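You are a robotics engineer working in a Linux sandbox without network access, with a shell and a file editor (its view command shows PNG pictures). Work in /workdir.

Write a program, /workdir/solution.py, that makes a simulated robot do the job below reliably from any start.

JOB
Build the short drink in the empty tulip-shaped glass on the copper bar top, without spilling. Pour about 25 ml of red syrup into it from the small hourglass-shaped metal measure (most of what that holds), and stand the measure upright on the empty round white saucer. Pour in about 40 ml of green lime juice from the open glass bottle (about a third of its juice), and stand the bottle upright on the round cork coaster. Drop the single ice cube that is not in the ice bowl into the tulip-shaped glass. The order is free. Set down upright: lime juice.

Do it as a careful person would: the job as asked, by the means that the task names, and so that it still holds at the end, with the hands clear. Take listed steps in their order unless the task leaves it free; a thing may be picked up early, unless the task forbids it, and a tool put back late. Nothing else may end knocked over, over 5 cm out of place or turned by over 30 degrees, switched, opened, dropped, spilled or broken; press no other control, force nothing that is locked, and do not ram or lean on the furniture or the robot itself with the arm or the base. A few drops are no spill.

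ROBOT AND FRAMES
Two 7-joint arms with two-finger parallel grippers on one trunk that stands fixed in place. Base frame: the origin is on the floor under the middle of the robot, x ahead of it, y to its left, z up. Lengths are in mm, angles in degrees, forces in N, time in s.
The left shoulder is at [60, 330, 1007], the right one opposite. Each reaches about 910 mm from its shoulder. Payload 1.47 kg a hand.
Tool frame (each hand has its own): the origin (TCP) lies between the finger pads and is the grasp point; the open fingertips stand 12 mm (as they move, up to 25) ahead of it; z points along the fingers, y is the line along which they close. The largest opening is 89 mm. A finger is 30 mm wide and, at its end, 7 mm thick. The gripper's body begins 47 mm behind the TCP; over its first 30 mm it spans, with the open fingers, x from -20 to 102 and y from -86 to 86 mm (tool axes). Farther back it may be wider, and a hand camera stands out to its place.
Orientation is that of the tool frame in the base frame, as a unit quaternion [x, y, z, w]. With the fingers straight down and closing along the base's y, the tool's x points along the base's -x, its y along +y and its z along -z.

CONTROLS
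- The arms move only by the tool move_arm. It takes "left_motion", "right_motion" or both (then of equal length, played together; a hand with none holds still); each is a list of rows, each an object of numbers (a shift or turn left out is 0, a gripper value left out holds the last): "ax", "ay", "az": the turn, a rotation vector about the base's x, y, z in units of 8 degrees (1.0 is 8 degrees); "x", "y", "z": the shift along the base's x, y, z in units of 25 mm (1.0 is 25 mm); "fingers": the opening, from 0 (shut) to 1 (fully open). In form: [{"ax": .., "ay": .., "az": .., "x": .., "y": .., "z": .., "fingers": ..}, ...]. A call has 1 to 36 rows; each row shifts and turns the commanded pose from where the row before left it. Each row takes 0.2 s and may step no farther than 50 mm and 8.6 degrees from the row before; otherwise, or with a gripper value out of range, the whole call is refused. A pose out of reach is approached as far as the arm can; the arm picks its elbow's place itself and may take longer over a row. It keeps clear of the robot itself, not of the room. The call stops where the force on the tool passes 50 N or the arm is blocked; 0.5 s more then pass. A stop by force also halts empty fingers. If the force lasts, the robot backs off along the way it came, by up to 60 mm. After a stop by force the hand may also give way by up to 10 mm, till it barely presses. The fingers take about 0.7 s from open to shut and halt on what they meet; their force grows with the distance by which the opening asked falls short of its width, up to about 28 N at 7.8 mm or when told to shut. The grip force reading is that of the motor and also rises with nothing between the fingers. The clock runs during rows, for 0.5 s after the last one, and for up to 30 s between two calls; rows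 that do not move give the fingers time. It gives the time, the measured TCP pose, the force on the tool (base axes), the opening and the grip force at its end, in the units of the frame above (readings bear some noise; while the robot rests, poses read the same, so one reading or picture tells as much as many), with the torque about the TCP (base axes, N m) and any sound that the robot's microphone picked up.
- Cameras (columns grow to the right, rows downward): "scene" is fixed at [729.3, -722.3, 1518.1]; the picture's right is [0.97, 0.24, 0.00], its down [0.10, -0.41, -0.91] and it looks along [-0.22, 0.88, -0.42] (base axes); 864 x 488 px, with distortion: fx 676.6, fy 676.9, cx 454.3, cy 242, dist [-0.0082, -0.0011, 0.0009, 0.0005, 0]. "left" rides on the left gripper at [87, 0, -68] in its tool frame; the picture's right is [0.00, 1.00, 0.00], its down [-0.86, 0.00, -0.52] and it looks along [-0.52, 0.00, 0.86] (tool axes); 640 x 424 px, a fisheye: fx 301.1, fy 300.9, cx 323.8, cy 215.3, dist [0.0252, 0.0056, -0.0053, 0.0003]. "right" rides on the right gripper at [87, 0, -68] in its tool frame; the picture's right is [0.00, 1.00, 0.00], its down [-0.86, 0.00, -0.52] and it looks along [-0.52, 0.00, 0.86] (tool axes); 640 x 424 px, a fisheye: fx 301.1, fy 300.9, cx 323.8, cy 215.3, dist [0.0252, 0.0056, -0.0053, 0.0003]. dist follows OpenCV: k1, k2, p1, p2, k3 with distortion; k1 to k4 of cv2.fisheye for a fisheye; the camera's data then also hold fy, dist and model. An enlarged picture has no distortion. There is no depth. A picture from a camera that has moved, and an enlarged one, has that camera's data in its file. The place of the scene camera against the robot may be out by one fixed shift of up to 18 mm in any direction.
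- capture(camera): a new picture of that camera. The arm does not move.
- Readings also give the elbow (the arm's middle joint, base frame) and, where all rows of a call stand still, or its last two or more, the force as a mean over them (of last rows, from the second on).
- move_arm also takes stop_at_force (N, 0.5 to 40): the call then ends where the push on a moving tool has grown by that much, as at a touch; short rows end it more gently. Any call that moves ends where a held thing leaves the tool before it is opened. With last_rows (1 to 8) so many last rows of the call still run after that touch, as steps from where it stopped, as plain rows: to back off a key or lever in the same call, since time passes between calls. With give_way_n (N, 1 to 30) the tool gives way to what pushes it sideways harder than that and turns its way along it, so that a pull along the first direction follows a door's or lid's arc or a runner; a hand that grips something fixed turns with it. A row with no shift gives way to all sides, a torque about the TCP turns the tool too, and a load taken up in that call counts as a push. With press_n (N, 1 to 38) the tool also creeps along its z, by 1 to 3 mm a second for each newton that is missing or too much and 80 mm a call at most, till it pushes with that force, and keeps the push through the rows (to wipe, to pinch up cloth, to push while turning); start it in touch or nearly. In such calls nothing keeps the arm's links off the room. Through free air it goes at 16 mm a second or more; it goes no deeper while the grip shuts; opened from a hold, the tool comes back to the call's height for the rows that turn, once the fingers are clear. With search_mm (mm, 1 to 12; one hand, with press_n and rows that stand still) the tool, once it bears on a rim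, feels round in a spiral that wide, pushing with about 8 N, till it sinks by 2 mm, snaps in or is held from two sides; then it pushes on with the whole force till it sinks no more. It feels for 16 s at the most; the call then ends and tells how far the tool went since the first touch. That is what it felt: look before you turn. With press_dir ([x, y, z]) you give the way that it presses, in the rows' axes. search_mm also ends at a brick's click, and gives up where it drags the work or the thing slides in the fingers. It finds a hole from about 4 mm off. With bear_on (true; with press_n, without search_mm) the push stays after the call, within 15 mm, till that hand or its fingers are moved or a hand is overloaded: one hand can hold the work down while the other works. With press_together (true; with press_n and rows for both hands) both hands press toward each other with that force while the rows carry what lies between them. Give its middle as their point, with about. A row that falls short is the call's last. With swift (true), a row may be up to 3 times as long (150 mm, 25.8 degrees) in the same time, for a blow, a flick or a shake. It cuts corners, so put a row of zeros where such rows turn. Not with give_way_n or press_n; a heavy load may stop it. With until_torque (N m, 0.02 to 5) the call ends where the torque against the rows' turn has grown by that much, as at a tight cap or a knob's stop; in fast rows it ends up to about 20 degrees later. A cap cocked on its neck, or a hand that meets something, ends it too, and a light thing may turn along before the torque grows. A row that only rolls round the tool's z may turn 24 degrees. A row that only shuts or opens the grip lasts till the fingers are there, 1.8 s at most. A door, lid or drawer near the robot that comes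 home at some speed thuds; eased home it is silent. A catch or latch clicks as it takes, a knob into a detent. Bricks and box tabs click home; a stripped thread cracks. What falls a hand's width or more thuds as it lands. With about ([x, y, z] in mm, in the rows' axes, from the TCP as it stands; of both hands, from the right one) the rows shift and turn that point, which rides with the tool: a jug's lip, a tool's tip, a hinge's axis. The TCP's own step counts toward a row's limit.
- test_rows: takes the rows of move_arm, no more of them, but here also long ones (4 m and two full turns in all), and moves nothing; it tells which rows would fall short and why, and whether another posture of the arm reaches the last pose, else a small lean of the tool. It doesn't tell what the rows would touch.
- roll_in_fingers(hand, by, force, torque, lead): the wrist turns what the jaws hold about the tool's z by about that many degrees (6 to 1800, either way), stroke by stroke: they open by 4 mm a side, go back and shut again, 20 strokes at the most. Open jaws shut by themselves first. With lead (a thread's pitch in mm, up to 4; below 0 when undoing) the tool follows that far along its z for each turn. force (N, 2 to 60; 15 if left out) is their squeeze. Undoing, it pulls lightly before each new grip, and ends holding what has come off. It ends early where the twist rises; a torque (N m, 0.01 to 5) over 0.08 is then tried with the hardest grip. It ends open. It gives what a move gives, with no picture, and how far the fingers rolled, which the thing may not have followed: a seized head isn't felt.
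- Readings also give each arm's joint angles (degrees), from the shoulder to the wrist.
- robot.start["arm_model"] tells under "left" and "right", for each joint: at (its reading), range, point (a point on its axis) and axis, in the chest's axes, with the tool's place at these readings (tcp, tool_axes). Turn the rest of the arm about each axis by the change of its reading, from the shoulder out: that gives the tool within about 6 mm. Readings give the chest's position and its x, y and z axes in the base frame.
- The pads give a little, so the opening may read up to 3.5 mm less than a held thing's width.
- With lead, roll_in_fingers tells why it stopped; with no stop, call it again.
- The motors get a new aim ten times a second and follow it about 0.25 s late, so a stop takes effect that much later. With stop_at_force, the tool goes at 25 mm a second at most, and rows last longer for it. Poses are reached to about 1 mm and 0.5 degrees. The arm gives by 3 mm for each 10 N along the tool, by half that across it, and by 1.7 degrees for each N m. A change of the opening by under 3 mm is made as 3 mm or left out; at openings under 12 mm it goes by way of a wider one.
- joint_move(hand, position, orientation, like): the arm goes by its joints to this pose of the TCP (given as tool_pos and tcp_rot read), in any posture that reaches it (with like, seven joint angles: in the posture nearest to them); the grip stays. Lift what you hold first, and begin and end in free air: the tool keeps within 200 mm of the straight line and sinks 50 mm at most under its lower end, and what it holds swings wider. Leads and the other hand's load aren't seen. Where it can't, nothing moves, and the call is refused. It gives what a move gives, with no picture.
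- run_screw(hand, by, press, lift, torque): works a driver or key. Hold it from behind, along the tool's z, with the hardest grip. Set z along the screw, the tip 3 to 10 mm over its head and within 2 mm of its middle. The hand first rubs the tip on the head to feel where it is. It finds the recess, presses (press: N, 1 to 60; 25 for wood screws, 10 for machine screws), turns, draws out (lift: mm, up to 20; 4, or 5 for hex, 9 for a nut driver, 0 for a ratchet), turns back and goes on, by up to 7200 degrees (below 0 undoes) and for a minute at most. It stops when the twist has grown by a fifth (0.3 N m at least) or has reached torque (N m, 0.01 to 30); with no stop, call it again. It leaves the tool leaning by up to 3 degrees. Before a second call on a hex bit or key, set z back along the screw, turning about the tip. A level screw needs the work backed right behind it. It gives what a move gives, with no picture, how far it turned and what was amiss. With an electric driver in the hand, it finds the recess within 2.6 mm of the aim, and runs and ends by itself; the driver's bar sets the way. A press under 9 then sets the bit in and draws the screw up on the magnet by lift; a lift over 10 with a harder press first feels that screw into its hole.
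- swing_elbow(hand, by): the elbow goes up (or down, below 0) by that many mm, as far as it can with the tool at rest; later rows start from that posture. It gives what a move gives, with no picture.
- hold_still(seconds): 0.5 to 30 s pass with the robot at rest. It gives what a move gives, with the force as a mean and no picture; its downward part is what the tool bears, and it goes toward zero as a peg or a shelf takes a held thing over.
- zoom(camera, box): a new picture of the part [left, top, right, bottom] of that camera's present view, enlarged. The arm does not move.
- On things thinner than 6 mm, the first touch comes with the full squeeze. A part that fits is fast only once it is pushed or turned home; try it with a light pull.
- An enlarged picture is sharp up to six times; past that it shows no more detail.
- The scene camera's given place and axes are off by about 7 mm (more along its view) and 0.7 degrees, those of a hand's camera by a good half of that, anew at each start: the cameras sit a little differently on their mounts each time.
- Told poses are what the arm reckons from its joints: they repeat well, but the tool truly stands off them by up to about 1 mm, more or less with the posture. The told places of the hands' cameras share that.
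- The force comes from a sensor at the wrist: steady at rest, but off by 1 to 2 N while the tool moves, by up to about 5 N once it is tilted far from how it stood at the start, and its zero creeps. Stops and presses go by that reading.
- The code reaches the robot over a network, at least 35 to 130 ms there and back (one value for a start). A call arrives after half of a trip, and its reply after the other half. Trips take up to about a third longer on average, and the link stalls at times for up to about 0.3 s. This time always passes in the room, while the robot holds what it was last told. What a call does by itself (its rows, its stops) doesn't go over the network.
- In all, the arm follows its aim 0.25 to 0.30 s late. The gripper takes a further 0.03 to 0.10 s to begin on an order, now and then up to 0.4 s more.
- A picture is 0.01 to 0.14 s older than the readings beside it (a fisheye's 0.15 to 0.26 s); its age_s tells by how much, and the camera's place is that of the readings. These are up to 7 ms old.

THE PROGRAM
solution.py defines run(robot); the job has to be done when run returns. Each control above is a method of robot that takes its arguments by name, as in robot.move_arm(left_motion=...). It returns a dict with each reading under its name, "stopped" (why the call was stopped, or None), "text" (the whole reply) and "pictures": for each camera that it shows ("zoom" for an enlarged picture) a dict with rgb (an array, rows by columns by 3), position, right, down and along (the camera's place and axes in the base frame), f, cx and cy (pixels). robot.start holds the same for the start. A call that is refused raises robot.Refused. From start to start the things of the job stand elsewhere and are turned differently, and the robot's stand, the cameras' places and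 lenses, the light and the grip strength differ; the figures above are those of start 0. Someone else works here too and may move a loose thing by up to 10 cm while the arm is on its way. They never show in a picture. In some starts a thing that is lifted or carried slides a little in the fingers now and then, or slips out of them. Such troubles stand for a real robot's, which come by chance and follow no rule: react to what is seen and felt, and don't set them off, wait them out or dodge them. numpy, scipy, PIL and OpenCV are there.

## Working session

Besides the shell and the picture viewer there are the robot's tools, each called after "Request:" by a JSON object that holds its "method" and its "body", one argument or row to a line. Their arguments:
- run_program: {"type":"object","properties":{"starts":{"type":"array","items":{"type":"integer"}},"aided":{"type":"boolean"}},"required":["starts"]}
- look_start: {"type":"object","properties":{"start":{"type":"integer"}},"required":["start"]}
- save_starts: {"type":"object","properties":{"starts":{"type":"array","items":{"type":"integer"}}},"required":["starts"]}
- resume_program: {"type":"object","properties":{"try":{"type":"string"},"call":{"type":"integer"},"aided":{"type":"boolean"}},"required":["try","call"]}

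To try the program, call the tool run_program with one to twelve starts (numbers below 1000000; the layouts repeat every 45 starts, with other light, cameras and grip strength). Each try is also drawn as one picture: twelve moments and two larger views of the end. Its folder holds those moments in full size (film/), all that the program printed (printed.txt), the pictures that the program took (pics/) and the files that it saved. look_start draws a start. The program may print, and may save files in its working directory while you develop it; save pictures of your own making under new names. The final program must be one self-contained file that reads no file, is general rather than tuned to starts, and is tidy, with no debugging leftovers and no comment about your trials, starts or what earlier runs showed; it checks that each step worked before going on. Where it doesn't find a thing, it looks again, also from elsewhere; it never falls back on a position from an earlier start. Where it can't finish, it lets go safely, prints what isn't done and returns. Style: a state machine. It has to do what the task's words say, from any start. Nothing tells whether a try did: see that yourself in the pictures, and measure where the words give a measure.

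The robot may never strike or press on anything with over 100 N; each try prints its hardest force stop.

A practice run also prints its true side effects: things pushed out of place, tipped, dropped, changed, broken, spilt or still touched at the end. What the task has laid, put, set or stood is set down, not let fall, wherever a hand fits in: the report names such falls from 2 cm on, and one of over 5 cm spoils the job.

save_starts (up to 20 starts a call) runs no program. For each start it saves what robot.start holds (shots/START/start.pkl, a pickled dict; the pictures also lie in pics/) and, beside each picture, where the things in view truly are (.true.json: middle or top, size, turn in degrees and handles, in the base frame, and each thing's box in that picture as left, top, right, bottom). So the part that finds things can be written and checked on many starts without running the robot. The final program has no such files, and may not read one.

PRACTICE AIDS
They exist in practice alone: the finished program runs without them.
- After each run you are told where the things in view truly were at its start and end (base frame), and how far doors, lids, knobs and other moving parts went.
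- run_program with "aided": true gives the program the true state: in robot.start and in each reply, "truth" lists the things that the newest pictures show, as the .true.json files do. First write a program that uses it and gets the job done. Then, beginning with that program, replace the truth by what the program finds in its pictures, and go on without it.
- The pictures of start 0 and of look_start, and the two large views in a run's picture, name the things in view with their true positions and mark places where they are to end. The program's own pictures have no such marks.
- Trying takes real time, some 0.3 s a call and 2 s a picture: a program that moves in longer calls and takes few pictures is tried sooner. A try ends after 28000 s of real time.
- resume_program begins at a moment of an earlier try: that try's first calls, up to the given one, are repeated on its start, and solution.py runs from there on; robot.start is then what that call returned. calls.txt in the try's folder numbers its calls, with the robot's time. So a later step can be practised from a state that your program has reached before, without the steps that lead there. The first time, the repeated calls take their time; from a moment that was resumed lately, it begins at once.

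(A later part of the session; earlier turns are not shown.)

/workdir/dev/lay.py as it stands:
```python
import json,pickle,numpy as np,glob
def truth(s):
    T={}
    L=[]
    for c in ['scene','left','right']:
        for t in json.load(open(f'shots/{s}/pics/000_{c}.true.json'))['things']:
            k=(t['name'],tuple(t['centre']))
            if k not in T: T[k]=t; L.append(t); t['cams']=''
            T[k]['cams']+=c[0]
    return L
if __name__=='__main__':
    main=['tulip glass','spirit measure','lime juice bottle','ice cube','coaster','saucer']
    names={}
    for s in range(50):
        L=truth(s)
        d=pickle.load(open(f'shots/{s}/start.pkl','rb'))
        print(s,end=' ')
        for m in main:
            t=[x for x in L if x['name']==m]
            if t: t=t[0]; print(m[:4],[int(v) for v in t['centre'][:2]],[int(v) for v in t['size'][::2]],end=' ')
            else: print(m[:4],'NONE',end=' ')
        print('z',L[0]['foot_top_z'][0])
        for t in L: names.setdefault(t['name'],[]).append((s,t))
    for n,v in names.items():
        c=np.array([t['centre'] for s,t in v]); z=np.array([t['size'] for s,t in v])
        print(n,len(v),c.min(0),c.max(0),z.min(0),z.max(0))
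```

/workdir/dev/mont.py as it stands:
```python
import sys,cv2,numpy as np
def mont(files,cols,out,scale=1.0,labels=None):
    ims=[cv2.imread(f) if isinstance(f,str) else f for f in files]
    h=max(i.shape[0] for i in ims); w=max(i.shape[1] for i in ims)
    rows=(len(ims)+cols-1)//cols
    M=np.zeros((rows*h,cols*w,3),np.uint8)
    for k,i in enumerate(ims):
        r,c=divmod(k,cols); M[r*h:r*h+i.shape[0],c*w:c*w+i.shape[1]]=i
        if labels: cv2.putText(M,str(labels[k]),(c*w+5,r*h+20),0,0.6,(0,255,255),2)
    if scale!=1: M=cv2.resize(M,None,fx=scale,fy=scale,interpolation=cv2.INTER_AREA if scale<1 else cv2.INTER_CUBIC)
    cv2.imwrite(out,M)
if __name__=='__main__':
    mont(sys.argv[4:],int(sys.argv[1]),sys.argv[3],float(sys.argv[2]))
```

View /workdir/view/a.png

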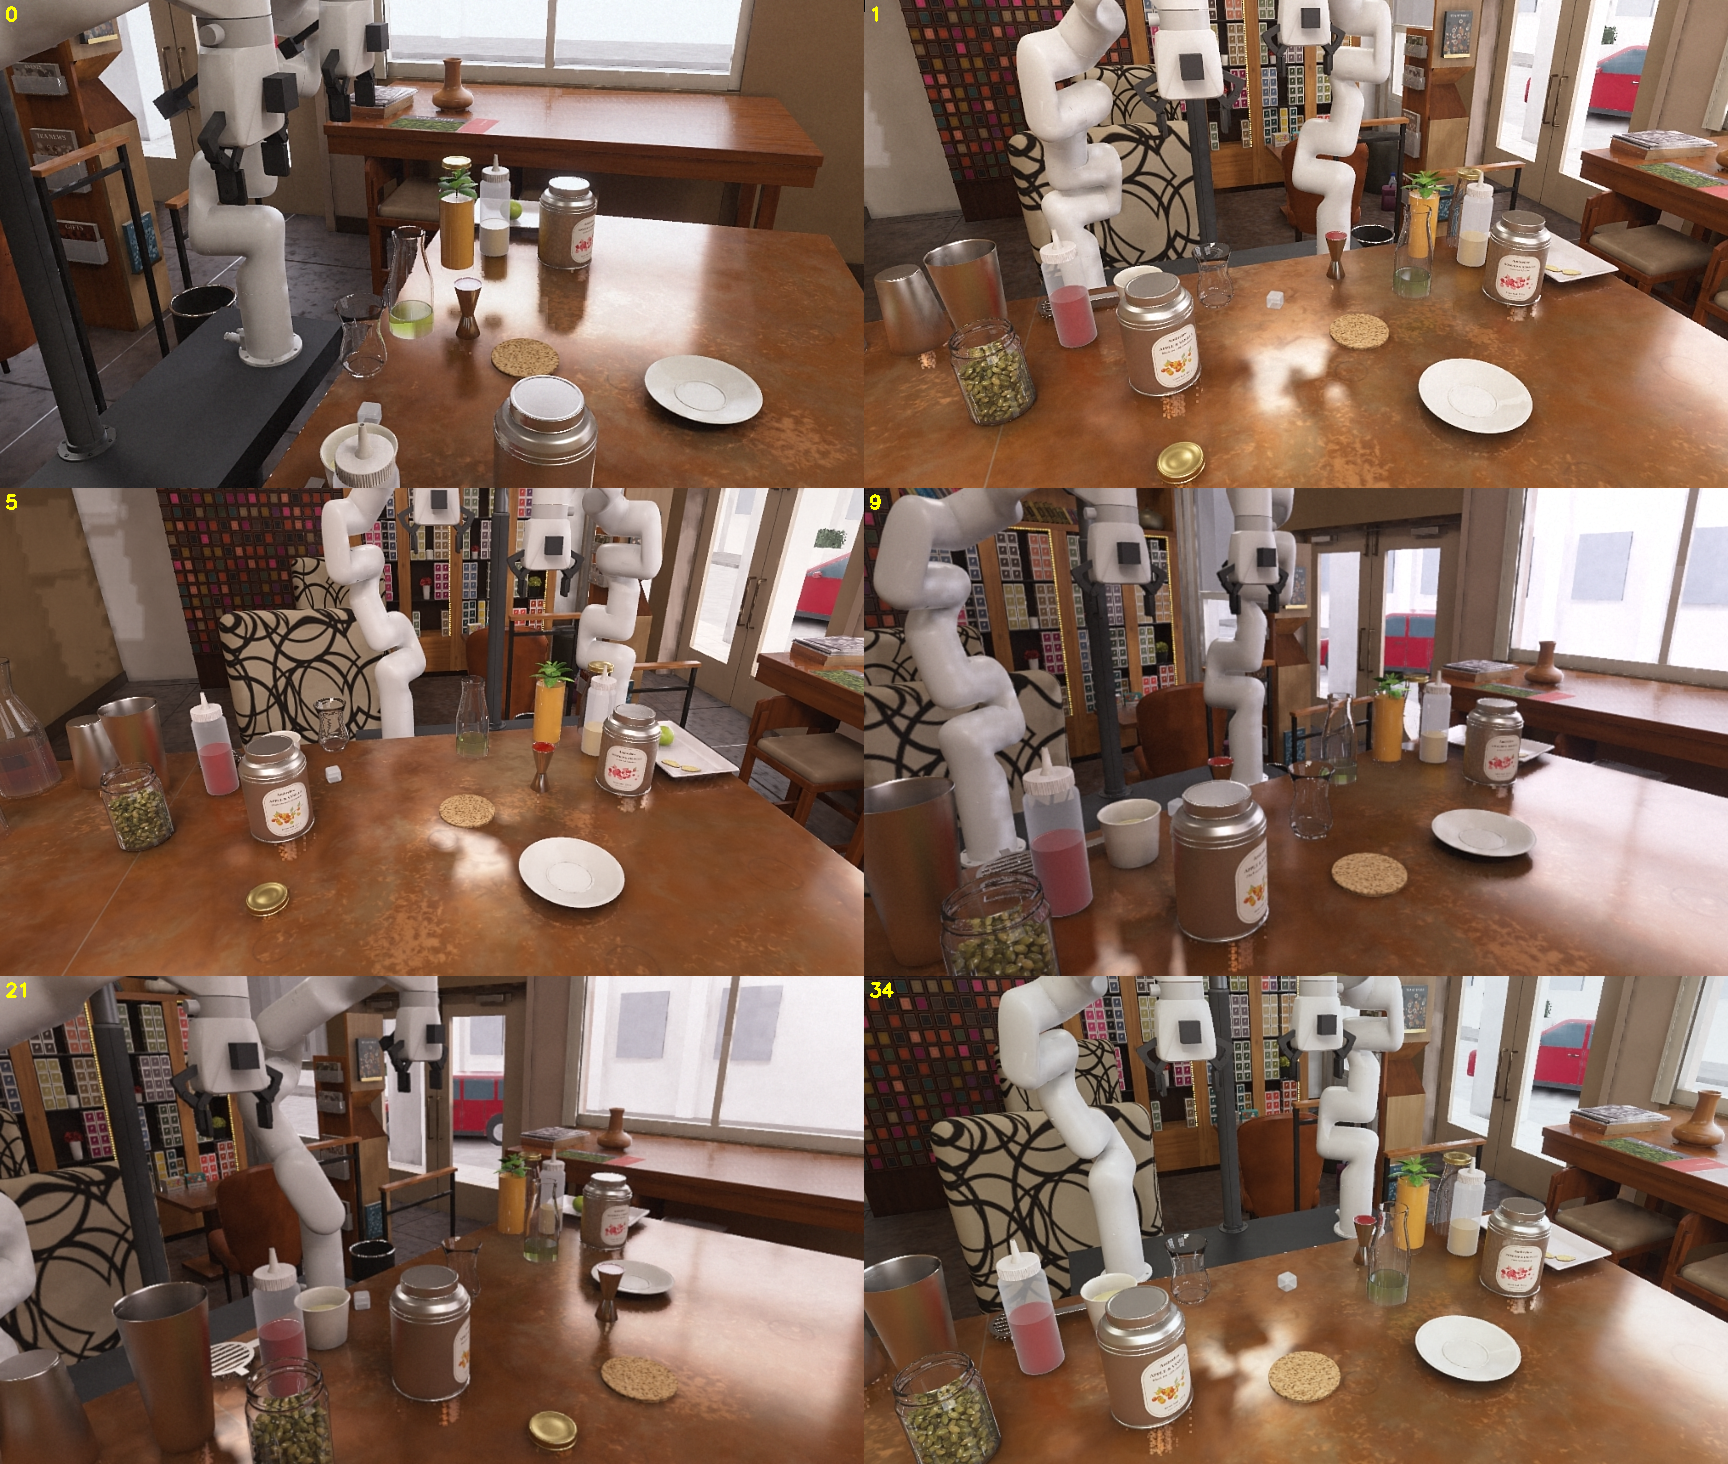

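View /workdir/view/b.png

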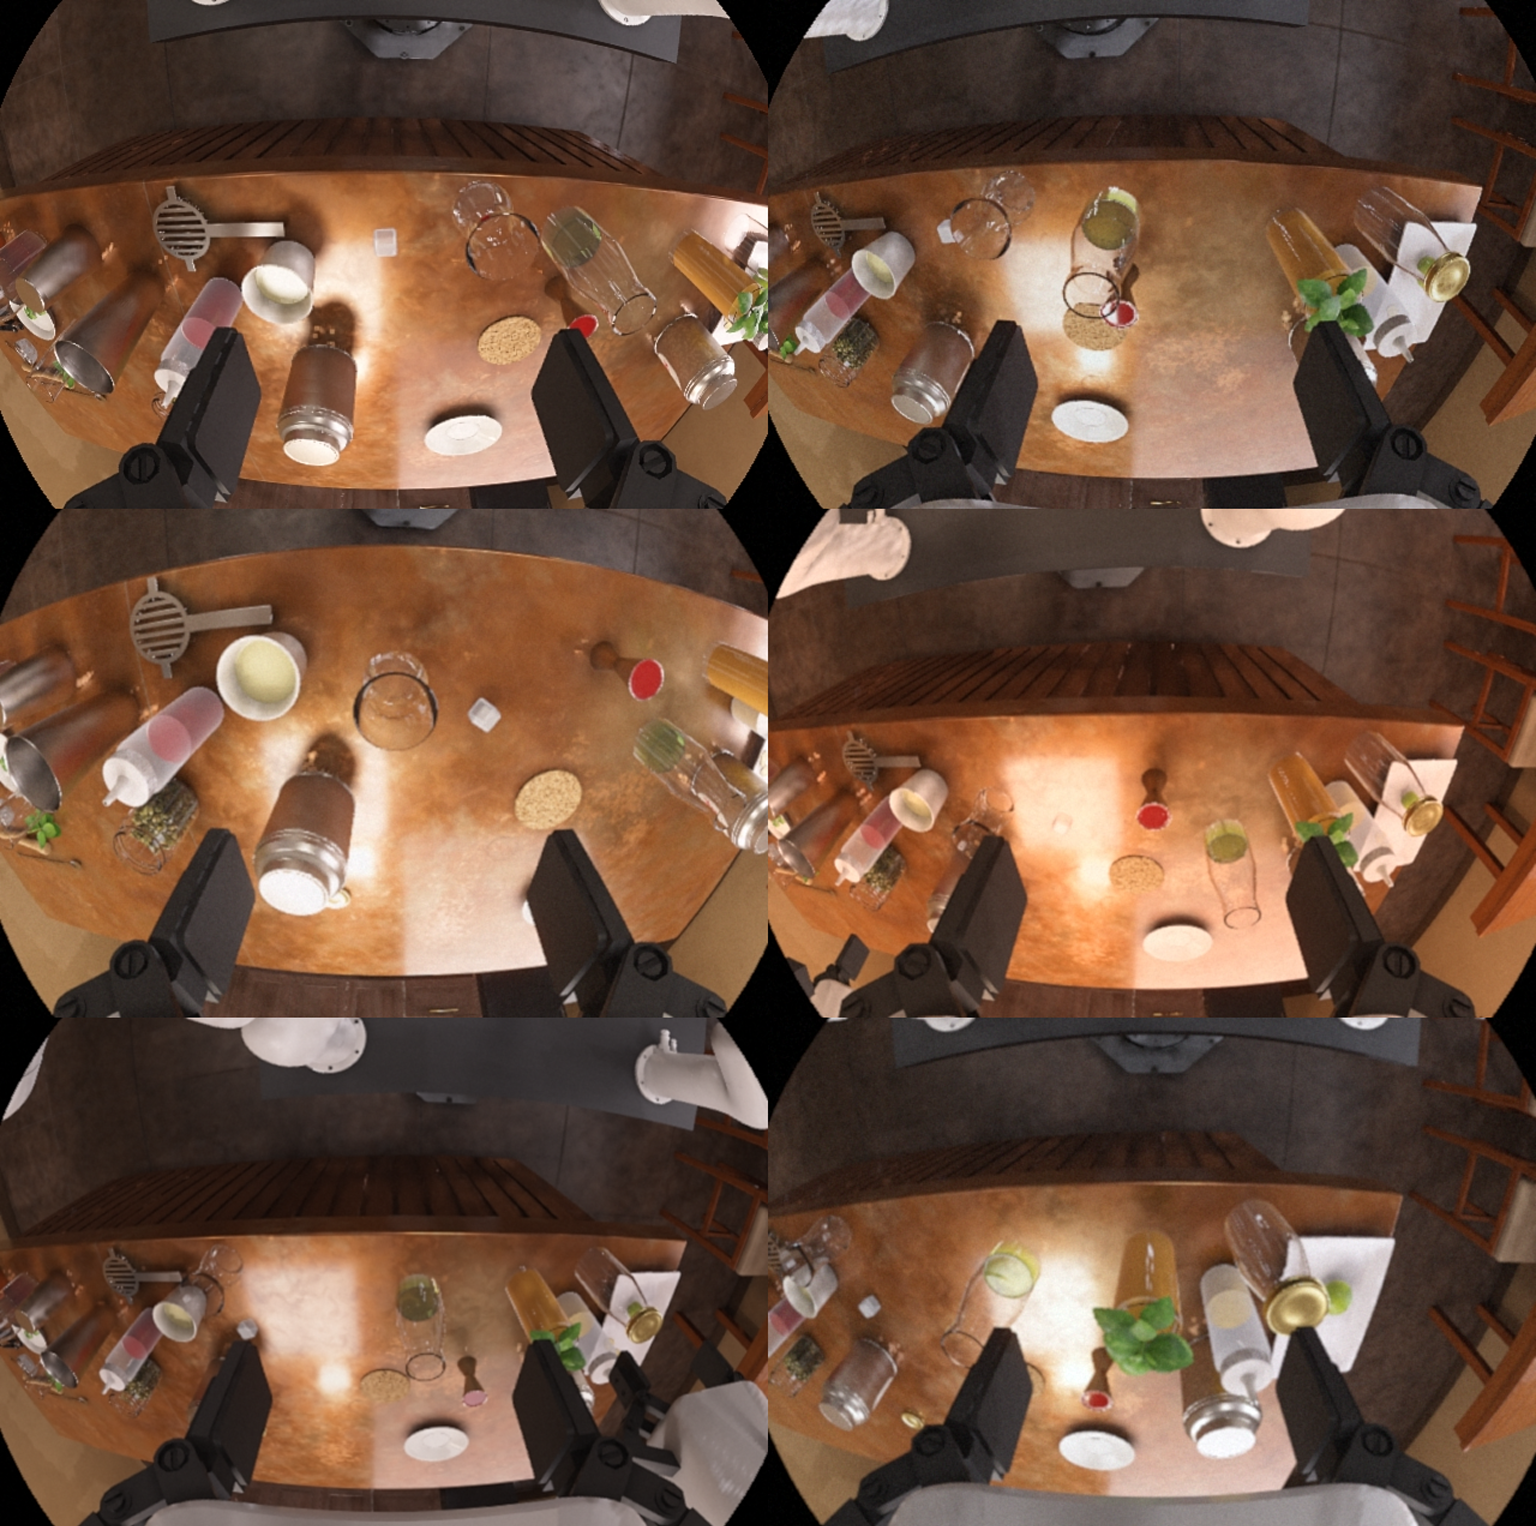

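```bash
cd /workdir; cat > dev/lay2.py <<'E'
import sys; sys.path.insert(0,'dev')
from lay import *
import cv2
from mont import mont
rel={}
ims=[]
for s in range(45):
    L=truth(s); d=pickle.load(open(f'shots/{s}/start.pkl','rb'))
    m=[t for t in L if t['name']=='mint sprig'][0]['centre']
    off=np.array(m[:2])-[438,390]
    for t in L:
        rel.setdefault(t['name'],[]).append(np.array(t['centre'][:2])-off)
    print(s,off,np.round(d['left_tool_pos']),np.round(d['right_tool_pos']),np.round(d['pictures']['scene']['position']),round(d['pictures']['scene']['f']),d['pictures']['left']['f'],d['pictures']['right']['f'],d['chest position'],d['left_tcp_rot'])
for n,v in rel.items():
    v=np.array(v); print(n,v.min(0),v.max(0), np.unique(v,axis=0).tolist() if len(np.unique(v,axis=0))<5 else '')
E
python3 dev/lay2.py
```

```text
0 [0. 0.] [ 321.  224. 1280.] [ 315.  -58. 1260.] [ 729. -722. 1518.] 677 301.1 301.1 [-0.1, 0.1, 1007.2] [0.0, 1.0, 0.0, 0.0]
1 [0. 0.] [ 256.  193. 1317.] [ 458.  -58. 1260.] [1352. -144. 1458.] 530 301.1 301.1 [-0.0, -0.0, 1007.0] [0.0, 1.0, 0.0, 0.0]
2 [0. 0.] [ 286.  267. 1260.] [ 316.  -52. 1260.] [ 634.  934. 1489.] 652 301.1 301.1 [-0.1, -0.1, 1007.2] [0.0, 1.0, 0.0, 0.0]
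3 [  0. -50.] [ 250.  554. 1326.] [ 299. -115. 1260.] [ 945. -956. 1673.] 677 301.1 301.1 [0.0, -0.1, 1006.9] [0.0, 1.0, 0.0, 0.0]
4 [0. 0.] [ 263.  182. 1327.] [ 304. -101. 1260.] [ 698.  884. 1469.] 573 301.1 301.1 [-0.1, -0.2, 1007.1] [0.0, 1.0, -0.003, 0.001]
5 [   0. -400.] [ 320.   -2. 1261.] [ 226. -227. 1346.] [1402. -378. 1450.] 498 301.1 301.1 [-0.0, -0.1, 1007.0] [0.0, 1.0, -0.001, 0.001]
6 [0. 0.] [ 325.  219. 1260.] [ 312.  -72. 1260.] [1436. -640. 1482.] 677 301.1 301.1 [-0.1, -0.1, 1006.9] [-0.001, 1.0, 0.0, 0.0]
7 [  0. -50.] [ 300.  114. 1287.] [ 297. -121. 1290.] [1248. -270. 1446.] 500 301.1 301.1 [0.0, 0.1, 1007.0] [0.0, 1.0, 0.0, 0.0]
8 [  0. -50.] [ 230.  569. 1260.] [ 317.  -48. 1283.] [1167. -428. 1440.] 484 301.1 301.1 [-0.1, 0.0, 1007.4] [0.001, 1.0, 0.0, 0.0]
9 [150. -50.] [ 351.  172. 1260.] [ 308.  -90. 1260.] [1272. -473. 1321.] 521 301.1 301.1 [0.1, -0.1, 1007.0] [0.0, 1.0, 0.0, 0.0]
10 [  0. 100.] [ 292.  262. 1260.] [ 320.  -14. 1260.] [1204. -360. 1371.] 509 301.1 301.1 [-0.0, -0.0, 1007.1] [-0.001, 1.0, 0.0, 0.0]
11 [0. 0.] [ 245.  205. 1342.] [ 312.  -76. 1260.] [ 955.  888. 1439.] 569 301.1 301.1 [-0.2, 0.0, 1007.1] [-0.001, 1.0, 0.0, 0.001]
12 [  0. -50.] [ 284.  147. 1285.] [ 304. -101. 1260.] [1444. -658. 1393.] 677 301.1 301.1 [0.0, -0.1, 1007.0] [0.0, 1.0, 0.0, 0.001]
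13 [  0. 100.] [ 309.  240. 1260.] [ 320.   -0. 1260.] [1411.  533. 1352.] 603 301.1 301.1 [0.1, -0.0, 1007.0] [0.0, 1.0, 0.0, 0.0]
14 [0. 0.] [ 275.  164. 1324.] [ 434. -330. 1230.] [ 986.  670. 1428.] 527 301.1 301.1 [0.1, 0.1, 1007.0] [0.0, 1.0, 0.0, 0.0]
15 [0. 0.] [ 227.  572. 1292.] [ 309.  -84. 1260.] [1381. 1031. 1604.] 677 301.1 301.1 [-0.0, -0.0, 1007.1] [0.0, 1.0, 0.0, 0.0]
16 [0. 0.] [ 260.  188. 1331.] [ 317.  -50. 1260.] [ 926. -621. 1528.] 552 301.1 301.1 [-0.0, 0.1, 1007.0] [-0.002, 1.0, -0.002, 0.0]
17 [150. -50.] [ 290.  135. 1299.] [ 310.  -81. 1260.] [1373. -254. 1480.] 508 301.1 301.1 [-0.2, 0.1, 1007.1] [0.0, 1.0, 0.001, -0.001]
18 [  0. -50.] [ 360.  154. 1260.] [ 300. -112. 1260.] [1021. -615. 1466.] 572 301.1 301.1 [-0.0, -0.0, 1007.1] [0.0, 1.0, 0.0, 0.0]
19 [ 0. 50.] [ 355.  339. 1261.] [ 327. -330. 1260.] [1258. -476. 1442.] 677 301.1 301.1 [-0.3, -0.1, 1007.0] [0.0, 1.0, 0.0, 0.001]
20 [0. 0.] [ 262.  185. 1299.] [ 303. -105. 1260.] [1347.  541. 1467.] 512 301.1 301.1 [-0.1, 0.1, 1006.9] [-0.001, 1.0, 0.0, 0.0]
21 [  0. 200.] [ 313.  422. 1291.] [ 320.   -0. 1259.] [1082. -416. 1378.] 539 301.1 301.1 [0.0, 0.2, 1006.9] [0.0, 1.0, 0.0, 0.0]
22 [  0. 100.] [ 216.  236. 1335.] [ 321.   -3. 1260.] [ 937.  974. 1496.] 532 301.1 301.1 [-0.1, -0.0, 1007.0] [0.0, 1.0, 0.0, 0.0]
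23 [   0. -400.] [ 320.  -16. 1260.] [ 180. -265. 1339.] [1372.   34. 1291.] 581 301.1 301.1 [0.1, 0.0, 1007.1] [0.002, 1.0, -0.001, 0.0]
24 [0. 0.] [ 332.  207. 1260.] [ 388.  -55. 1260.] [ 986.  859. 1329.] 616 301.1 301.1 [-0.2, 0.1, 1007.1] [0.0, 1.0, 0.0, 0.0]
25 [0. 0.] [ 299.  254. 1260.] [ 460.  -47. 1260.] [1307.   -7. 1494.] 488 301.1 301.1 [0.0, -0.0, 1006.8] [-0.002, 1.0, -0.001, 0.0]
26 [  0. -50.] [ 292.  133. 1308.] [ 302. -107. 1259.] [ 788.  860. 1438.] 620 301.1 301.1 [0.0, -0.0, 1007.2] [-0.001, 1.0, 0.0, 0.001]
27 [0. 0.] [ 310.  240. 1260.] [ 313.  -69. 1260.] [ 787.  959. 1298.] 677 301.1 301.1 [-0.1, -0.0, 1007.0] [0.0, 1.0, 0.0, 0.0]
28 [0. 0.] [ 326.  217. 1260.] [ 304. -102. 1260.] [ 898. 1254. 1516.] 677 301.1 301.1 [0.1, 0.2, 1007.0] [0.0, 1.0, 0.0, 0.0]
29 [0. 0.] [ 303.  248. 1301.] [ 314.  -63. 1260.] [1023. -419. 1450.] 510 301.1 301.1 [0.0, -0.0, 1006.9] [0.0, 1.0, 0.0, 0.001]
30 [0. 0.] [ 267.  176. 1322.] [ 305.  -98. 1286.] [1314.  439. 1516.] 636 301.1 301.1 [0.1, -0.0, 1007.0] [0.0, 1.0, 0.001, 0.0]
31 [   0. -400.] [ 459.   56. 1260.] [ 242. -210. 1340.] [1200.  449. 1336.] 677 301.1 301.1 [-0.0, 0.0, 1007.0] [-0.001, 1.0, 0.0, 0.0]
32 [150. -50.] [ 281.  153. 1324.] [ 305.  -97. 1304.] [1476.    3. 1451.] 511 301.1 301.1 [-0.0, 0.1, 1007.2] [0.0, 1.0, 0.001, -0.001]
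33 [0. 0.] [ 250.  201. 1306.] [ 388.  -52. 1260.] [1054. -557. 1420.] 677 301.1 301.1 [-0.1, 0.0, 1006.8] [0.0, 1.0, 0.0, 0.0]
34 [ 100. -200.] [ 308.   89. 1260.] [ 345. -185. 1261.] [1350. -388. 1456.] 546 301.1 301.1 [-0.1, 0.0, 1007.0] [0.0, 1.0, 0.0, 0.0]
35 [150. -50.] [ 263.  542. 1260.] [ 357. -160. 1260.] [1289.  880. 1385.] 677 301.1 301.1 [0.0, -0.0, 1007.0] [0.0, 1.0, 0.0, 0.0]
36 [0. 0.] [ 267.  177. 1331.] [ 309.  -85. 1260.] [ 974. -527. 1427.] 614 301.1 301.1 [-0.1, -0.1, 1007.0] [0.0, 1.0, 0.0, 0.001]
37 [ 0. 50.] [ 299.  252. 1290.] [ 312.  -72. 1260.] [1294. -125. 1352.] 596 301.1 301.1 [0.2, 0.1, 1007.0] [0.001, 1.0, -0.001, 0.0]
38 [0. 0.] [ 309.  241. 1260.] [ 312.  -70. 1260.] [ 980. -526. 1493.] 554 301.1 301.1 [0.1, 0.1, 1007.0] [-0.002, 1.0, 0.0, 0.001]
39 [0. 0.] [ 335.  204. 1260.] [ 387.  -54. 1260.] [1017. -525. 1488.] 520 301.1 301.1 [-0.0, 0.1, 1007.1] [-0.001, 1.0, 0.0, 0.0]
40 [0. 0.] [ 354.  168. 1259.] [ 308.  -89. 1260.] [1087. -991. 1384.] 677 301.1 301.1 [-0.1, 0.0, 1006.8] [0.0, 1.0, 0.001, 0.0]
41 [0. 0.] [ 340.  195. 1260.] [ 314.  -65. 1260.] [1288. -350. 1357.] 514 301.1 301.1 [0.1, -0.1, 1006.8] [0.0, 1.0, 0.0, 0.0]
42 [0. 0.] [ 250.  200. 1340.] [ 315.  -59. 1261.] [1126. -549. 1454.] 677 301.1 301.1 [0.1, -0.0, 1007.0] [0.0, 1.0, 0.0, 0.0]
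43 [0. 0.] [ 282.  153. 1320.] [ 312.  -73. 1260.] [ 934. -669. 1376.] 620 301.1 301.1 [-0.1, -0.1, 1007.1] [-0.001, 1.0, 0.0, 0.0]
44 [0. 0.] [ 296.  257. 1260.] [ 314.  -64. 1261.] [1162. 1156. 1590.] 677 301.1 301.1 [0.0, -0.1, 1007.1] [0.0, 1.0, -0.001, 0.0]
spirit measure [382. -40.] [781. 363.] 
tulip glass [385. -84.] [628. 145.] 
saucer [608.  36.] [922. 379.] 
lime juice bottle [389. -20.] [635. 353.] 
coaster [542. -33.] [889. 215.] 
ice cube [ 382. -120.] [617. 274.] 
mint sprig [438. 390.] [438. 390.] [[438.0, 390.0]]
long mocktail [438. 390.] [438. 390.] [[438.0, 390.0]]
nozzle cap [ 489. -288.] [525. 486.] [[489.0, 486.0], [525.0, -288.0]]
bottle cap [406. 516.] [406. 516.] [[406.0, 516.0]]
juice cup [ 472. -182.] [ 472. -182.] [[472.0, -182.0]]
hibiscus syrup bottle [ 525. -288.] [ 525. -288.] [[525.0, -288.0]]
tin lid [ 627. -156.] [666. 485.] [[627.0, 485.0], [666.0, -156.0]]
cocktail strainer [ 418. -271.] [ 418. -271.] [[418.0, -271.0]]
glass bottle [406. 516.] [406. 516.] [[406.0, 516.0]]
tea tin [ 627. -156.] [666. 485.] [[627.0, 485.0], [666.0, -156.0]]
tea syrup bottle [489. 486.] [489. 486.] [[489.0, 486.0]]
lime [495. 641.] [495. 641.] [[495.0, 641.0]]
garnish plate [531. 643.] [531. 643.] [[531.0, 643.0]]
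shaker tin [ 515. -420.] [ 515. -420.] [[515.0, -420.0]]
shaker top [ 450. -535.] [ 450. -535.] [[450.0, -535.0]]
cardamom jar [ 665. -375.] [ 665. -375.] [[665.0, -375.0]]
ginger slice [583. 615.] [583. 615.] [[583.0, 615.0]]
```

```bash
cd /workdir; cat > dev/base.py <<'E'
import time, pickle
import numpy as np, cv2
from scipy.spatial.transform import Rotation as Rot

def tool_rot(yaw, pitch):
    """Fingers point along heading yaw, pitch degrees below level; camera on top."""
    a, p = np.radians(yaw), np.radians(pitch)
    z = np.array([np.cos(a)*np.cos(p), np.sin(a)*np.cos(p), -np.sin(p)])
    x = np.array([np.cos(a)*np.sin(p), np.sin(a)*np.sin(p), np.cos(p)])
    return np.c_[x, np.cross(z, x), z]

class Bot:
    def __init__(s, robot):
        s.r = robot; s.last = robot.start; s.n = 0; s.log=[]
    def pose(s, h):
        return np.array(s.last[h+'_tool_pos']), Rot.from_quat(s.last[h+'_tcp_rot']).as_matrix()
    def call(s, name, **k):
        t = time.time()
        r = getattr(s.r, name)(**k)
        if 'left_tool_pos' in r: s.last = r
        print(name, 'real %.1f' % (time.time()-t), 'clock', r.get('clock'), 'stopped', r.get('stopped'), list(r.get('pictures', {})))
        return r
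    def go(s, h, p, R=None, f=None, step=30, astep=6, **k):
        p0, R0 = s.pose(h)
        R = R0 if R is None else R
        d = np.array(p, float) - p0; w = Rot.from_matrix(R @ R0.T).as_rotvec(degrees=True)
        n = max(1, int(np.ceil(max(np.linalg.norm(d)/step, np.linalg.norm(w)/astep))))
        row = dict(zip(['x','y','z','ax','ay','az'], map(float, np.r_[d/n/25, w/n/8])))
        if f is not None: row['fingers'] = f
        while n > 0:
            m = min(n, 36); n -= m
            r = s.call('move_arm', **{h+'_motion': [row]*m}, **k)
            if r['stopped']: break
        print('  at', s.last[h+'_tool_pos'], 'want', np.round(p,1), s.last[h+'_joint angles'])
        return r
    def save(s, name, r):
        pickle.dump({k:v for k,v in r.items()}, open(name+'.pkl','wb'))
E
cat dev/base.py > solution.py; cat >> solution.py <<'E'

def run(robot):
    b = Bot(robot)
    print([x for x in dir(robot) if not x.startswith('_')])
    print(robot.start['truth'])
    r = b.go('right', [330, -80, 1250]); print(r['text']); print({k:v for k,v in r.items() if k not in ('pictures','text')})
    r = b.call('capture', camera='right'); print(r['text'])
    r = b.call('zoom', camera='scene', box=[320, 215, 500, 395]); print(r['text']); print({k:(v if k!='rgb' else v.shape) for k,v in r['pictures']['zoom'].items()})
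    r = b.call('zoom', camera='right', box=[370, 140, 470, 240]); print(r['text']); print({k:(v if k!='rgb' else v.shape) for k,v in r['pictures']['zoom'].items()})
    for t in (0.5, 0.5, 0.5, 2, 2, 2, 10, 10, 10, 30, 30, 30):
        r = b.call('hold_still', seconds=t); print(t, {k:v for k,v in r.items() if 'force' in k or 'moment' in k})
    print(r['text'])
    r = b.call('test_rows', right_motion=[dict(x=10), dict(x=10), dict(x=10)]); print(r)
E
```

```text
(no output)
```

Request:
{"method": "run_program", "body": {
  "starts": [0],
  "aided": true
}}

```text
start 0: the program ran to its end; ended at 135 s after 17 calls; force stops 0; side effects: none; picture: runs/004_start0/film.png
truly, at the start (base frame, mm): spirit measure middle [508.0, 177.0, 984.0], turned 177.0 degrees; tulip glass middle [387.0, 43.0, 995.0], turned -2.0 degrees; saucer middle [849.0, 90.0, 950.0], turned -63.0 degrees; lime juice bottle middle [420.0, 165.0, 1025.0], turned -62.0 degrees; coaster middle [606.0, 126.0, 943.0], turned -75.0 degrees; ice cube middle [435.0, -62.0, 952.0], turned 4.0 degrees; mint sprig middle [438.0, 390.0, 1106.0], turned 64.0 degrees; long mocktail middle [438.0, 390.0, 1018.0], turned 90.0 degrees; nozzle cap middle [525.0, -288.0, 1113.0], turned 90.0 degrees; bottle cap middle [406.0, 516.0, 1106.0], turned 100.0 degrees; juice cup middle [472.0, -182.0, 975.0], turned 90.0 degrees; nozzle cap middle [489.0, 486.0, 1113.0], turned 90.0 degrees; hibiscus syrup bottle middle [525.0, -288.0, 1021.0], turned 90.0 degrees; tin lid middle [666.0, -156.0, 1085.0], turned 118.0 degrees; cocktail strainer middle [418.0, -271.0, 947.0], turned 90.0 degrees; glass bottle middle [406.0, 516.0, 1025.0], turned 100.0 degrees
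truly, at the end (base frame, mm): spirit measure middle [508.0, 177.0, 984.0], turned 177.0 degrees; tulip glass middle [387.0, 43.0, 995.0], turned -2.0 degrees; saucer middle [849.0, 90.0, 950.0], turned -63.0 degrees; lime juice bottle middle [420.0, 165.0, 1025.0], turned -62.0 degrees; coaster middle [606.0, 126.0, 943.0], turned -75.0 degrees; ice cube middle [435.0, -62.0, 952.0], turned 4.0 degrees; mint sprig middle [438.0, 390.0, 1106.0], turned 64.0 degrees; nozzle cap middle [525.0, -288.0, 1113.0], turned 90.0 degrees; juice cup middle [472.0, -182.0, 975.0], turned 90.0 degrees; long mocktail middle [438.0, 390.0, 1018.0], turned 90.0 degrees; bottle cap middle [406.0, 516.0, 1106.0], turned 100.0 degrees; nozzle cap middle [489.0, 486.0, 1113.0], turned 90.0 degrees; hibiscus syrup bottle middle [525.0, -288.0, 1021.0], turned 90.0 degrees; tin lid middle [666.0, -156.0, 1085.0], turned 118.0 degrees; cocktail strainer middle [418.0, -271.0, 947.0], turned 90.0 degrees; glass bottle middle [406.0, 516.0, 1025.0], turned 100.0 degrees
st pose from here)', 'right hand would fall short': 'row 1, 2, 3 (row 1: the arm is stretched; short by 83.0 mm and 0.0 degrees; no clear posture reaches the last pose from here)', 'truth': [{'name': 'spirit measure', 'centre': [508.0, 177.0, 984.0], 'size': [44.0, 42.0, 88.0], 'yaw': 177.0, 'tilt': 0, 'foot_top_z': [940.0, 1028.0]}, {'name': 'tulip glass', 'centre': [387.0, 43.0, 995.0], 'size': [70.0, 70.0, 110.0], 'yaw': -2.0, 'tilt': 0, 'foot_top_z': [940.0, 1050.0]}, {'name': 'saucer', 'centre': [849.0, 90.0, 950.0], 'size': [150.0, 148.0, 20.0], 'yaw': -63.0, 'tilt': 0, 'foot_top_z': [940.0, 960.0]}, {'name': 'lime juice bottle', 'centre': [420.0, 165.0, 1025.0], 'size': [71.0, 71.0, 169.0], 'yaw': -62.0, 'tilt': 0, 'foot_top_z':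 [940.0, 1109.0]}, {'name': 'coaster', 'centre': [606.0, 126.0, 943.0], 'size': [100.0, 100.0, 6.0], 'yaw': -75.0, 'tilt': 0, 'foot_top_z': [940.0, 946.0]}, {'name': 'ice cube', 'centre': [435.0, -62.0, 952.0], 'size': [26.0, 26.0, 25.0], 'yaw': 4.0, 'tilt': 0, 'foot_top_z': [940.0, 965.0]}, {'name': 'mint sprig', 'centre': [438.0, 390.0, 1106.0], 'size': [101.0, 91.0, 58.0], 'yaw': 64.0, 'tilt': 2, 'foot_top_z': [1074.0, 1137.0]}, {'name': 'nozzle cap', 'centre': [525.0, -288.0, 1113.0], 'size': [51.0, 50.0, 46.0], 'yaw': 90.0, 'tilt': 0, 'foot_top_z': [1090.0, 1136.0]}, {'name': 'juice cup', 'centre': [472.0, -182.0, 975.0], 'size': [83.0, 83.0, 70.0], 'yaw': 90.0, 'tilt': 0, 'foot_top_z': [940.0, 1010.0]}, {'name': 'long mocktail', 'centre': [438.0, 390.0, 1018.0], 'size': [63.0, 63.0, 156.0], 'yaw': 90.0, 'tilt': 0, 'foot_top_z': [940.0, 1096.0]}, {'name': 'bottle cap', 'centre': [406.0, 516.0, 1106.0], 'size': [59.0, 57.0, 12.0], 'yaw': 100.0, 'tilt': 0, 'foot_top_z': [1100.0, 1112.0]}, {'name': 'nozzle cap', 'centre': [489.0, 486.0, 1113.0], 'size': [51.0, 50.0, 46.0], 'yaw': 90.0, 'tilt': 0, 'foot_top_z': [1090.0, 1136.0]}, {'name': 'hibiscus syrup bottle', 'centre': [525.0, -288.0, 1021.0], 'size': [58.0, 58.0, 163.0], 'yaw': 90.0, 'tilt': 0, 'foot_top_z': [940.0, 1103.0]}, {'name': 'tin lid', 'centre': [666.0, -156.0, 1085.0], 'size': [78.0, 76.0, 16.0], 'yaw': 118.0, 'tilt': 0, 'foot_top_z': [1077.0, 1094.0]}, {'name': 'cocktail strainer', 'centre': [418.0, -271.0, 947.0], 'size': [183.0, 120.0, 14.0], 'yaw': 90.0, 'tilt': 0, 'foot_top_z': [940.0, 954.0]}, {'name': 'glass bottle', 'centre': [406.0, 516.0, 1025.0], 'size': [71.0, 71.0, 169.0], 'yaw': 100.0, 'tilt': 0, 'foot_top_z': [940.0, 1109.0]}], 'pictures': {}}
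```

```bash
cd /workdir; ls -R runs/004_start0 | head -60; cut -c1-700 runs/004_start0/printed.txt; cat runs/004_start0/calls.txt | cut -c1-200
```

```text
runs/004_start0:
calls.txt
film
film.png
pics
printed.txt
solution.py

runs/004_start0/film:
00_0s.png
01_7s.png
02_12s.png
03_12s.png
04_23s.png
05_33s.png
06_44s.png
07_74s.png
08_105s.png
09_105s.png
10_135s.png
11_135s.png

runs/004_start0/pics:
000_left.json
000_left.png
000_right.json
000_right.png
000_scene.json
000_scene.png
002_right.json
002_right.png
003_zoom.json
003_zoom.png
004_zoom.json
004_zoom.png
['Refused', 'start']
[{'name': 'spirit measure', 'centre': [508.0, 177.0, 984.0], 'size': [44.0, 42.0, 88.0], 'yaw': 177.0, 'tilt': 0, 'foot_top_z': [940.0, 1028.0]}, {'name': 'tulip glass', 'centre': [387.0, 43.0, 995.0], 'size': [70.0, 70.0, 110.0], 'yaw': -2.0, 'tilt': 0, 'foot_top_z': [940.0, 1050.0]}, {'name': 'saucer', 'centre': [849.0, 90.0, 950.0], 'size': [150.0, 148.0, 20.0], 'yaw': -63.0, 'tilt': 0, 'foot_top_z': [940.0, 960.0]}, {'name': 'lime juice bottle', 'centre': [420.0, 165.0, 1025.0], 'size': [71.0, 71.0, 169.0], 'yaw': -62.0, 'tilt': 0, 'foot_top_z': [940.0, 1109.0]}, {'name': 'coaster', 'centre': [606.0, 126.0, 943.0], 'size': [100.0, 100.0, 6.0], 'yaw': -75.0, 'tilt': 0, 'foot_top_z': [940.
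move_arm real 0.4 clock 0.8 stopped None []
  at [329.5, -79.9, 1250.0] want [ 330  -80 1250] [40.4, -10.5, 1.9, 80.1, 0.4, 110.5, -137.6]
clock: 0.8
left_tool_pos: [321.4, 224.0, 1280.0]
left_tcp_rot: [0.0, 1.0, 0.0, 0.0]
left_wrist_force: [0.2, 0.2, -0.3]
left_moment: [-0.03, 0.03, -0.01]
left_grip_width: 88.9
left_gripper_force: 0.1
left_joint angles: [75.4, -28.0, -28.7, 83.3, -15.2, 120.7, -138.2]
left_elbow: [59.9, 430.0, 1287.0]
right_tool_pos: [329.5, -79.9, 1250.0]
right_tcp_rot: [0.0, 1.0, 0.0, 0.0]
right_wrist_force: [-0.1, 0.4, 0.2]
right_moment: [-0.06, -0.02, 0.0]
right_grip_width: 88.9
right_gripper_force: 0.1
right_joint angles: [40.4, -10.5, 1.9, 80.1, 0.4, 110.5, -137.6]
right_elbow: [57.0, -330.0, 1305.0]
right joints allow a turn about the tool's z of: [320.0, -40.0]
chest position: [-0.1, 0.2, 1007.2]
chest axes: [[1.0, 0.0, 0.0], [0.0, 1.0, 0.0], [0.0, 0.0, 1.0]]
{'stopped': None, 'clock': 0.8, 'left_tool_pos': [321.4, 224.0, 1280.0], 'left_tcp_rot': [0.0, 1.0, 0.0, 0.0], 'left_wrist_force': [0.2, 0.2, -0.3], 'left_moment': [-0.03, 0.03, -0.01], 'left_grip_width': 88.9, 'left_gripper_force': 0.1, 'left_joint angles': [75.4, -28.0, -28.7, 83.3, -15.2, 120.7, -138.2], 'left_elbow': [59.9, 430.0, 1287.0], 'right_tool_pos': [329.5, -79.9, 1250.0], 'right_tcp_rot': [0.0, 1.0, 0.0, 0.0], 'right_wrist_force': [-0.1, 0.4, 0.2], 'right_moment': [-0.06, -0.02, 0.0], 'right_grip_width': 88.9, 'right_gripper_force': 0.1, 'right_joint angles': [40.4, -10.5, 1.9, 80.1, 0.4, 110.5, -137.6], 'right_elbow': [57.0, -330.0, 1305.0], "right joints allow a turn about the
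capture real 0.7 clock None stopped None ['right']
taken
zoom real 0.6 clock None stopped None ['zoom']
2.70 times; it has an f, cx and cy of its own
{'position': array([ 729.3, -722.3, 1518.1]), 'right': array([0.9705, 0.2413, 0.    ]), 'down': array([ 0.1007, -0.4051, -0.9087]), 'along': array([-0.2192,  0.8819, -0.4174]), 'f': 1828.5, 'cx': 551.7, 'cy': 73.0, 'age_s': 0.018, 'rgb': (486, 864, 3)}
zoom real 0.7 clock None stopped None ['zoom']
5.59 times; it has an f, cx and cy of its own
{'position': array([ 242.6,  -79.5, 1316.9]), 'right': array([ 1.e-04,  1.e+00, -2.e-04]), 'down': array([0.8556, 0.    , 0.5175]), 'along': array([ 5.175e-01, -3.000e-04, -8.556e-01]), 'f': 1683.3, 'cx': -261.1, 'cy': 477.0, 'age_s': 0.232, 'rgb': (640, 640, 3)}
hold_still real 0.6 clock 2.1 stopped None []
0.5 {'left_wrist_force': [0.2, -0.1, 0.0], 'left_mean force': [0.16, 0.06, -0.17], 'left_moment': [0.01, 0.03, 0.0], 'left_gripper_force': 0.0, 'right_wrist_force': [0.4, 0.3, 0.1], 'right_mean force': [0.25, 0.29, 0.05], 'right_moment': [-0.04, 0.06, 0.01], 'right_gripper_force': 0.0}
hold_still real 0.6 clock 3.2 stopped None []
0.5 {'left_wrist_force': [0.2, 0.1, -0.1], 'left_mean force': [0.16, 0.04, -0.14], 'left_moment': [-0.01, 0.03, 0.0], 'left_gripper_force': 0.1, 'right_wrist_force': [0.3, 0.5, 0.0], 'right_mean force': [0.21, 0.31, 0.04], 'right_moment': [-0.07, 0.04, 0.0], 'right_gripper_force': 0.2}
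hold_still real 0.6 clock 4.3 stopped None []
0.5 {'left_wrist_force': [0.3, 0.0, -0.1], 'left_mean force': [0.15, 0.06, -0.12], 'left_moment': [0.0, 0.05, 0.0], 'left_gripper_force': 0.1, 'right_wrist_force': [0.3, 0.2, -0.1], 'right_mean force': [0.22, 0.31, 0.06], 'right_moment': [-0.03, 0.05, 0.0], 'right_gripper_force': 0.0}
hold_still real 1.3 clock 6.8 stopped None []
2 {'left_wrist_force': [0.3, 0.1, -0.2], 'left_mean force': [0.15, 0.06, -0.12], 'left_moment': [-0.01, 0.05, -0.01], 'left_gripper_force': 0.0, 'right_wrist_force': [0.3, 0.0, 0.1], 'right_mean force': [0.22, 0.32, 0.07], 'right_moment': [-0.01, 0.04, 0.01], 'right_gripper_force': 0.0}
hold_still real 1.6 clock 9.4 stopped None []
2 {'left_wrist_force': [0.0, 0.1, -0.2], 'left_mean force': [0.14, 0.07, -0.14], 'left_moment': [-0.02, 0.01, 0.0], 'left_gripper_force': 0.1, 'right_wrist_force': [0.2, 0.3, 0.1], 'right_mean force': [0.23, 0.32, 0.04], 'right_moment': [-0.04, 0.04, 0.0], 'right_gripper_force': 0.1}
hold_still real 1.4 clock 12.0 stopped None []
2 {'left_wrist_force': [0.0, 0.1, 0.0], 'left_mean force': [0.12, 0.07, -0.14], 'left_moment': [-0.01, 0.01, -0.01], 'left_gripper_force': 0.0, 'right_wrist_force': [0.3, 0.1, 0.1], 'right_mean force': [0.26, 0.31, 0.04], 'right_moment': [-0.01, 0.04, 0.01], 'right_gripper_force': 0.0}
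hold_still real 5.6 clock 22.5 stopped None []
10 {'left_wrist_force': [0.1, 0.1, 0.0], 'left_mean force': [0.11, 0.07, -0.12], 'left_moment': [-0.01, 0.02, 0.0], 'left_gripper_force': 0.1, 'right_wrist_force': [0.2, 0.1, 0.2], 'right_mean force': [0.28, 0.27, 0.05], 'right_moment': [-0.02, 0.03, 0.0], 'right_gripper_force': 0.0}
hold_still real 4.6 clock 33.1 stopped None []
10 {'left_wrist_force': [0.0, 0.0, 0.0], 'left_mean force': [0.09, 0.1, -0.12], 'left_moment': [0.01, 0.0, 0.0], 'left_gripper_force': 0.0, 'right_wrist_force': [0.5, 0.1, 0.1], 'right_mean force': [0.28, 0.26, 0.06], 'right_moment': [-0.02, 0.07, 0.0], 'right_gripper_force': 0.1}
hold_still real 4.6 clock 43.6 stopped None []
10 {'left_wrist_force': [0.3, 0.1, -0.1], 'left_mean force': [0.11, 0.08, -0.13], 'left_moment': [0.0, 0.03, -0.01], 'left_gripper_force': 0.2, 'right_wrist_force': [0.3, 0.3, 0.1], 'right_mean force': [0.35, 0.27, 0.09], 'right_moment': [-0.05, 0.05, 0.01], 'right_gripper_force': 0.2}
hold_still real 11.0 clock 74.2 stopped None []
30 {'left_wrist_force': [0.2, 0.1, 0.0], 'left_mean force': [0.16, 0.08, -0.11], 'left_moment': [-0.01, 0.02, -0.01], 'left_gripper_force': 0.1, 'right_wrist_force': [0.3, 0.2, 0.1], 'right_mean force': [0.34, 0.28, 0.12], 'right_moment': [-0.03, 0.04, 0.01], 'right_gripper_force': 0.0}
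hold_still real 11.6 clock 104.8 stopped None []
30 {'left_wrist_force': [0.0, 0.1, -0.1], 'left_mean force': [0.17, 0.08, -0.04], 'left_moment': [0.0, 0.0, 0.0], 'left_gripper_force': 0.1, 'right_wrist_force': [0.2, 0.0, 0.1], 'right_mean force': [0.33, 0.25, 0.05], 'right_moment': [-0.01, 0.03, 0.0], 'right_gripper_force': 0.1}
hold_still real 13.5 clock 135.3 stopped None []
30 {'left_wrist_force': [0.2, -0.1, -0.1], 'left_mean force': [0.16, 0.06, -0.03], 'left_moment': [0.02, 0.02, 0.0], 'left_gripper_force': 0.0, 'right_wrist_force': [0.5, 0.5, -0.1], 'right_mean force': [0.31, 0.35, 0.0], 'right_moment': [-0.07, 0.08, 0.0], 'right_gripper_force': 0.1}
clock: 135.3
left_tool_pos: [321.4, 223.7, 1280.1]
left_tcp_rot: [0.0, 1.0, 0.0, 0.0]
left_wrist_force: [0.2, -0.1, -0.1]
left_mean force: [0.16, 0.06, -0.03]
left_moment: [0.02, 0.02, 0.0]
left_grip_width: 88.9
left_gripper_force: 0.0
left_joint angles: [75.4, -28.0, -28.7, 83.3, -15.2, 120.7, -138.2]
left_elbow: [59.9, 430.0, 1287.0]
right_tool_pos: [329.7, -79.9, 1250.1]
right_tcp_rot: [0.0, 1.0, 0.0, 0.0]
right_wrist_force: [0.5, 0.5, -0.1]
right_mean force: [0.31, 0.35, 0.0]
right_moment: [-0.07, 0.08, 0.0]
right_grip_width: 88.9
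right_gripper_force: 0.1
right_joint angles: [40.4, -10.5, 2.0, 80.1, 0.4, 110.4, -137.5]
right_elbow: [57.0, -330.0, 1305.0]
chest position: [-0.1, 0.1, 1007.2]
chest axes: [[1.0, 0.0, 0.0], [0.0, 1.0, 0.0], [0.0, 0.0, 1.0]]
test_rows real 0.6 clock None stopped None []
{'stopped': None, 'text': 'right hand would fall short: row 1, 2, 3 (row 1: the arm is stretched; short by 83.0 mm and 0.0 degrees; no clear posture reaches the last pose from here)', 'right hand would fall short': 'row 1, 2, 3 (row 1: the arm is stretched; short by 83.0 mm and 0.0 degrees; no clear posture reaches the last pose from here)', 'truth': [{'name': 'spirit measure', 'centre': [508.0, 177.0, 984.0], 'size': [44.0, 42.0, 88.0], 'yaw': 177.0, 'tilt': 0, 'foot_top_z': [940.0, 1028.0]}, {'name': 'tulip glass', 'centre': [387.0, 43.0, 995.0], 'size': [70.0, 70.0, 110.0], 'yaw': -2.0, 'tilt': 0, 'foot_top_z': [940.0, 1050.0]}, {'name': 'saucer', 'centre': [849.0, 90.0, 950.0], 'size': [
1 0.8 s move_arm
2 0.9 s capture
3 0.9 s zoom
4 1.0 s zoom
5 2.1 s hold_still
6 3.2 s hold_still
7 4.3 s hold_still
8 6.8 s hold_still
9 9.4 s hold_still
10 12.0 s hold_still
11 22.5 s hold_still
12 33.1 s hold_still
13 43.6 s hold_still
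14 74.2 s hold_still
15 104.8 s hold_still
16 135.3 s hold_still
17 135.4 s test_rows
```

```bash
cd /workdir; python3 dev/mont.py 2 1 view/a.png runs/004_start0/pics/003_zoom.png runs/004_start0/pics/004_zoom.png
```

```text
(no output)
```

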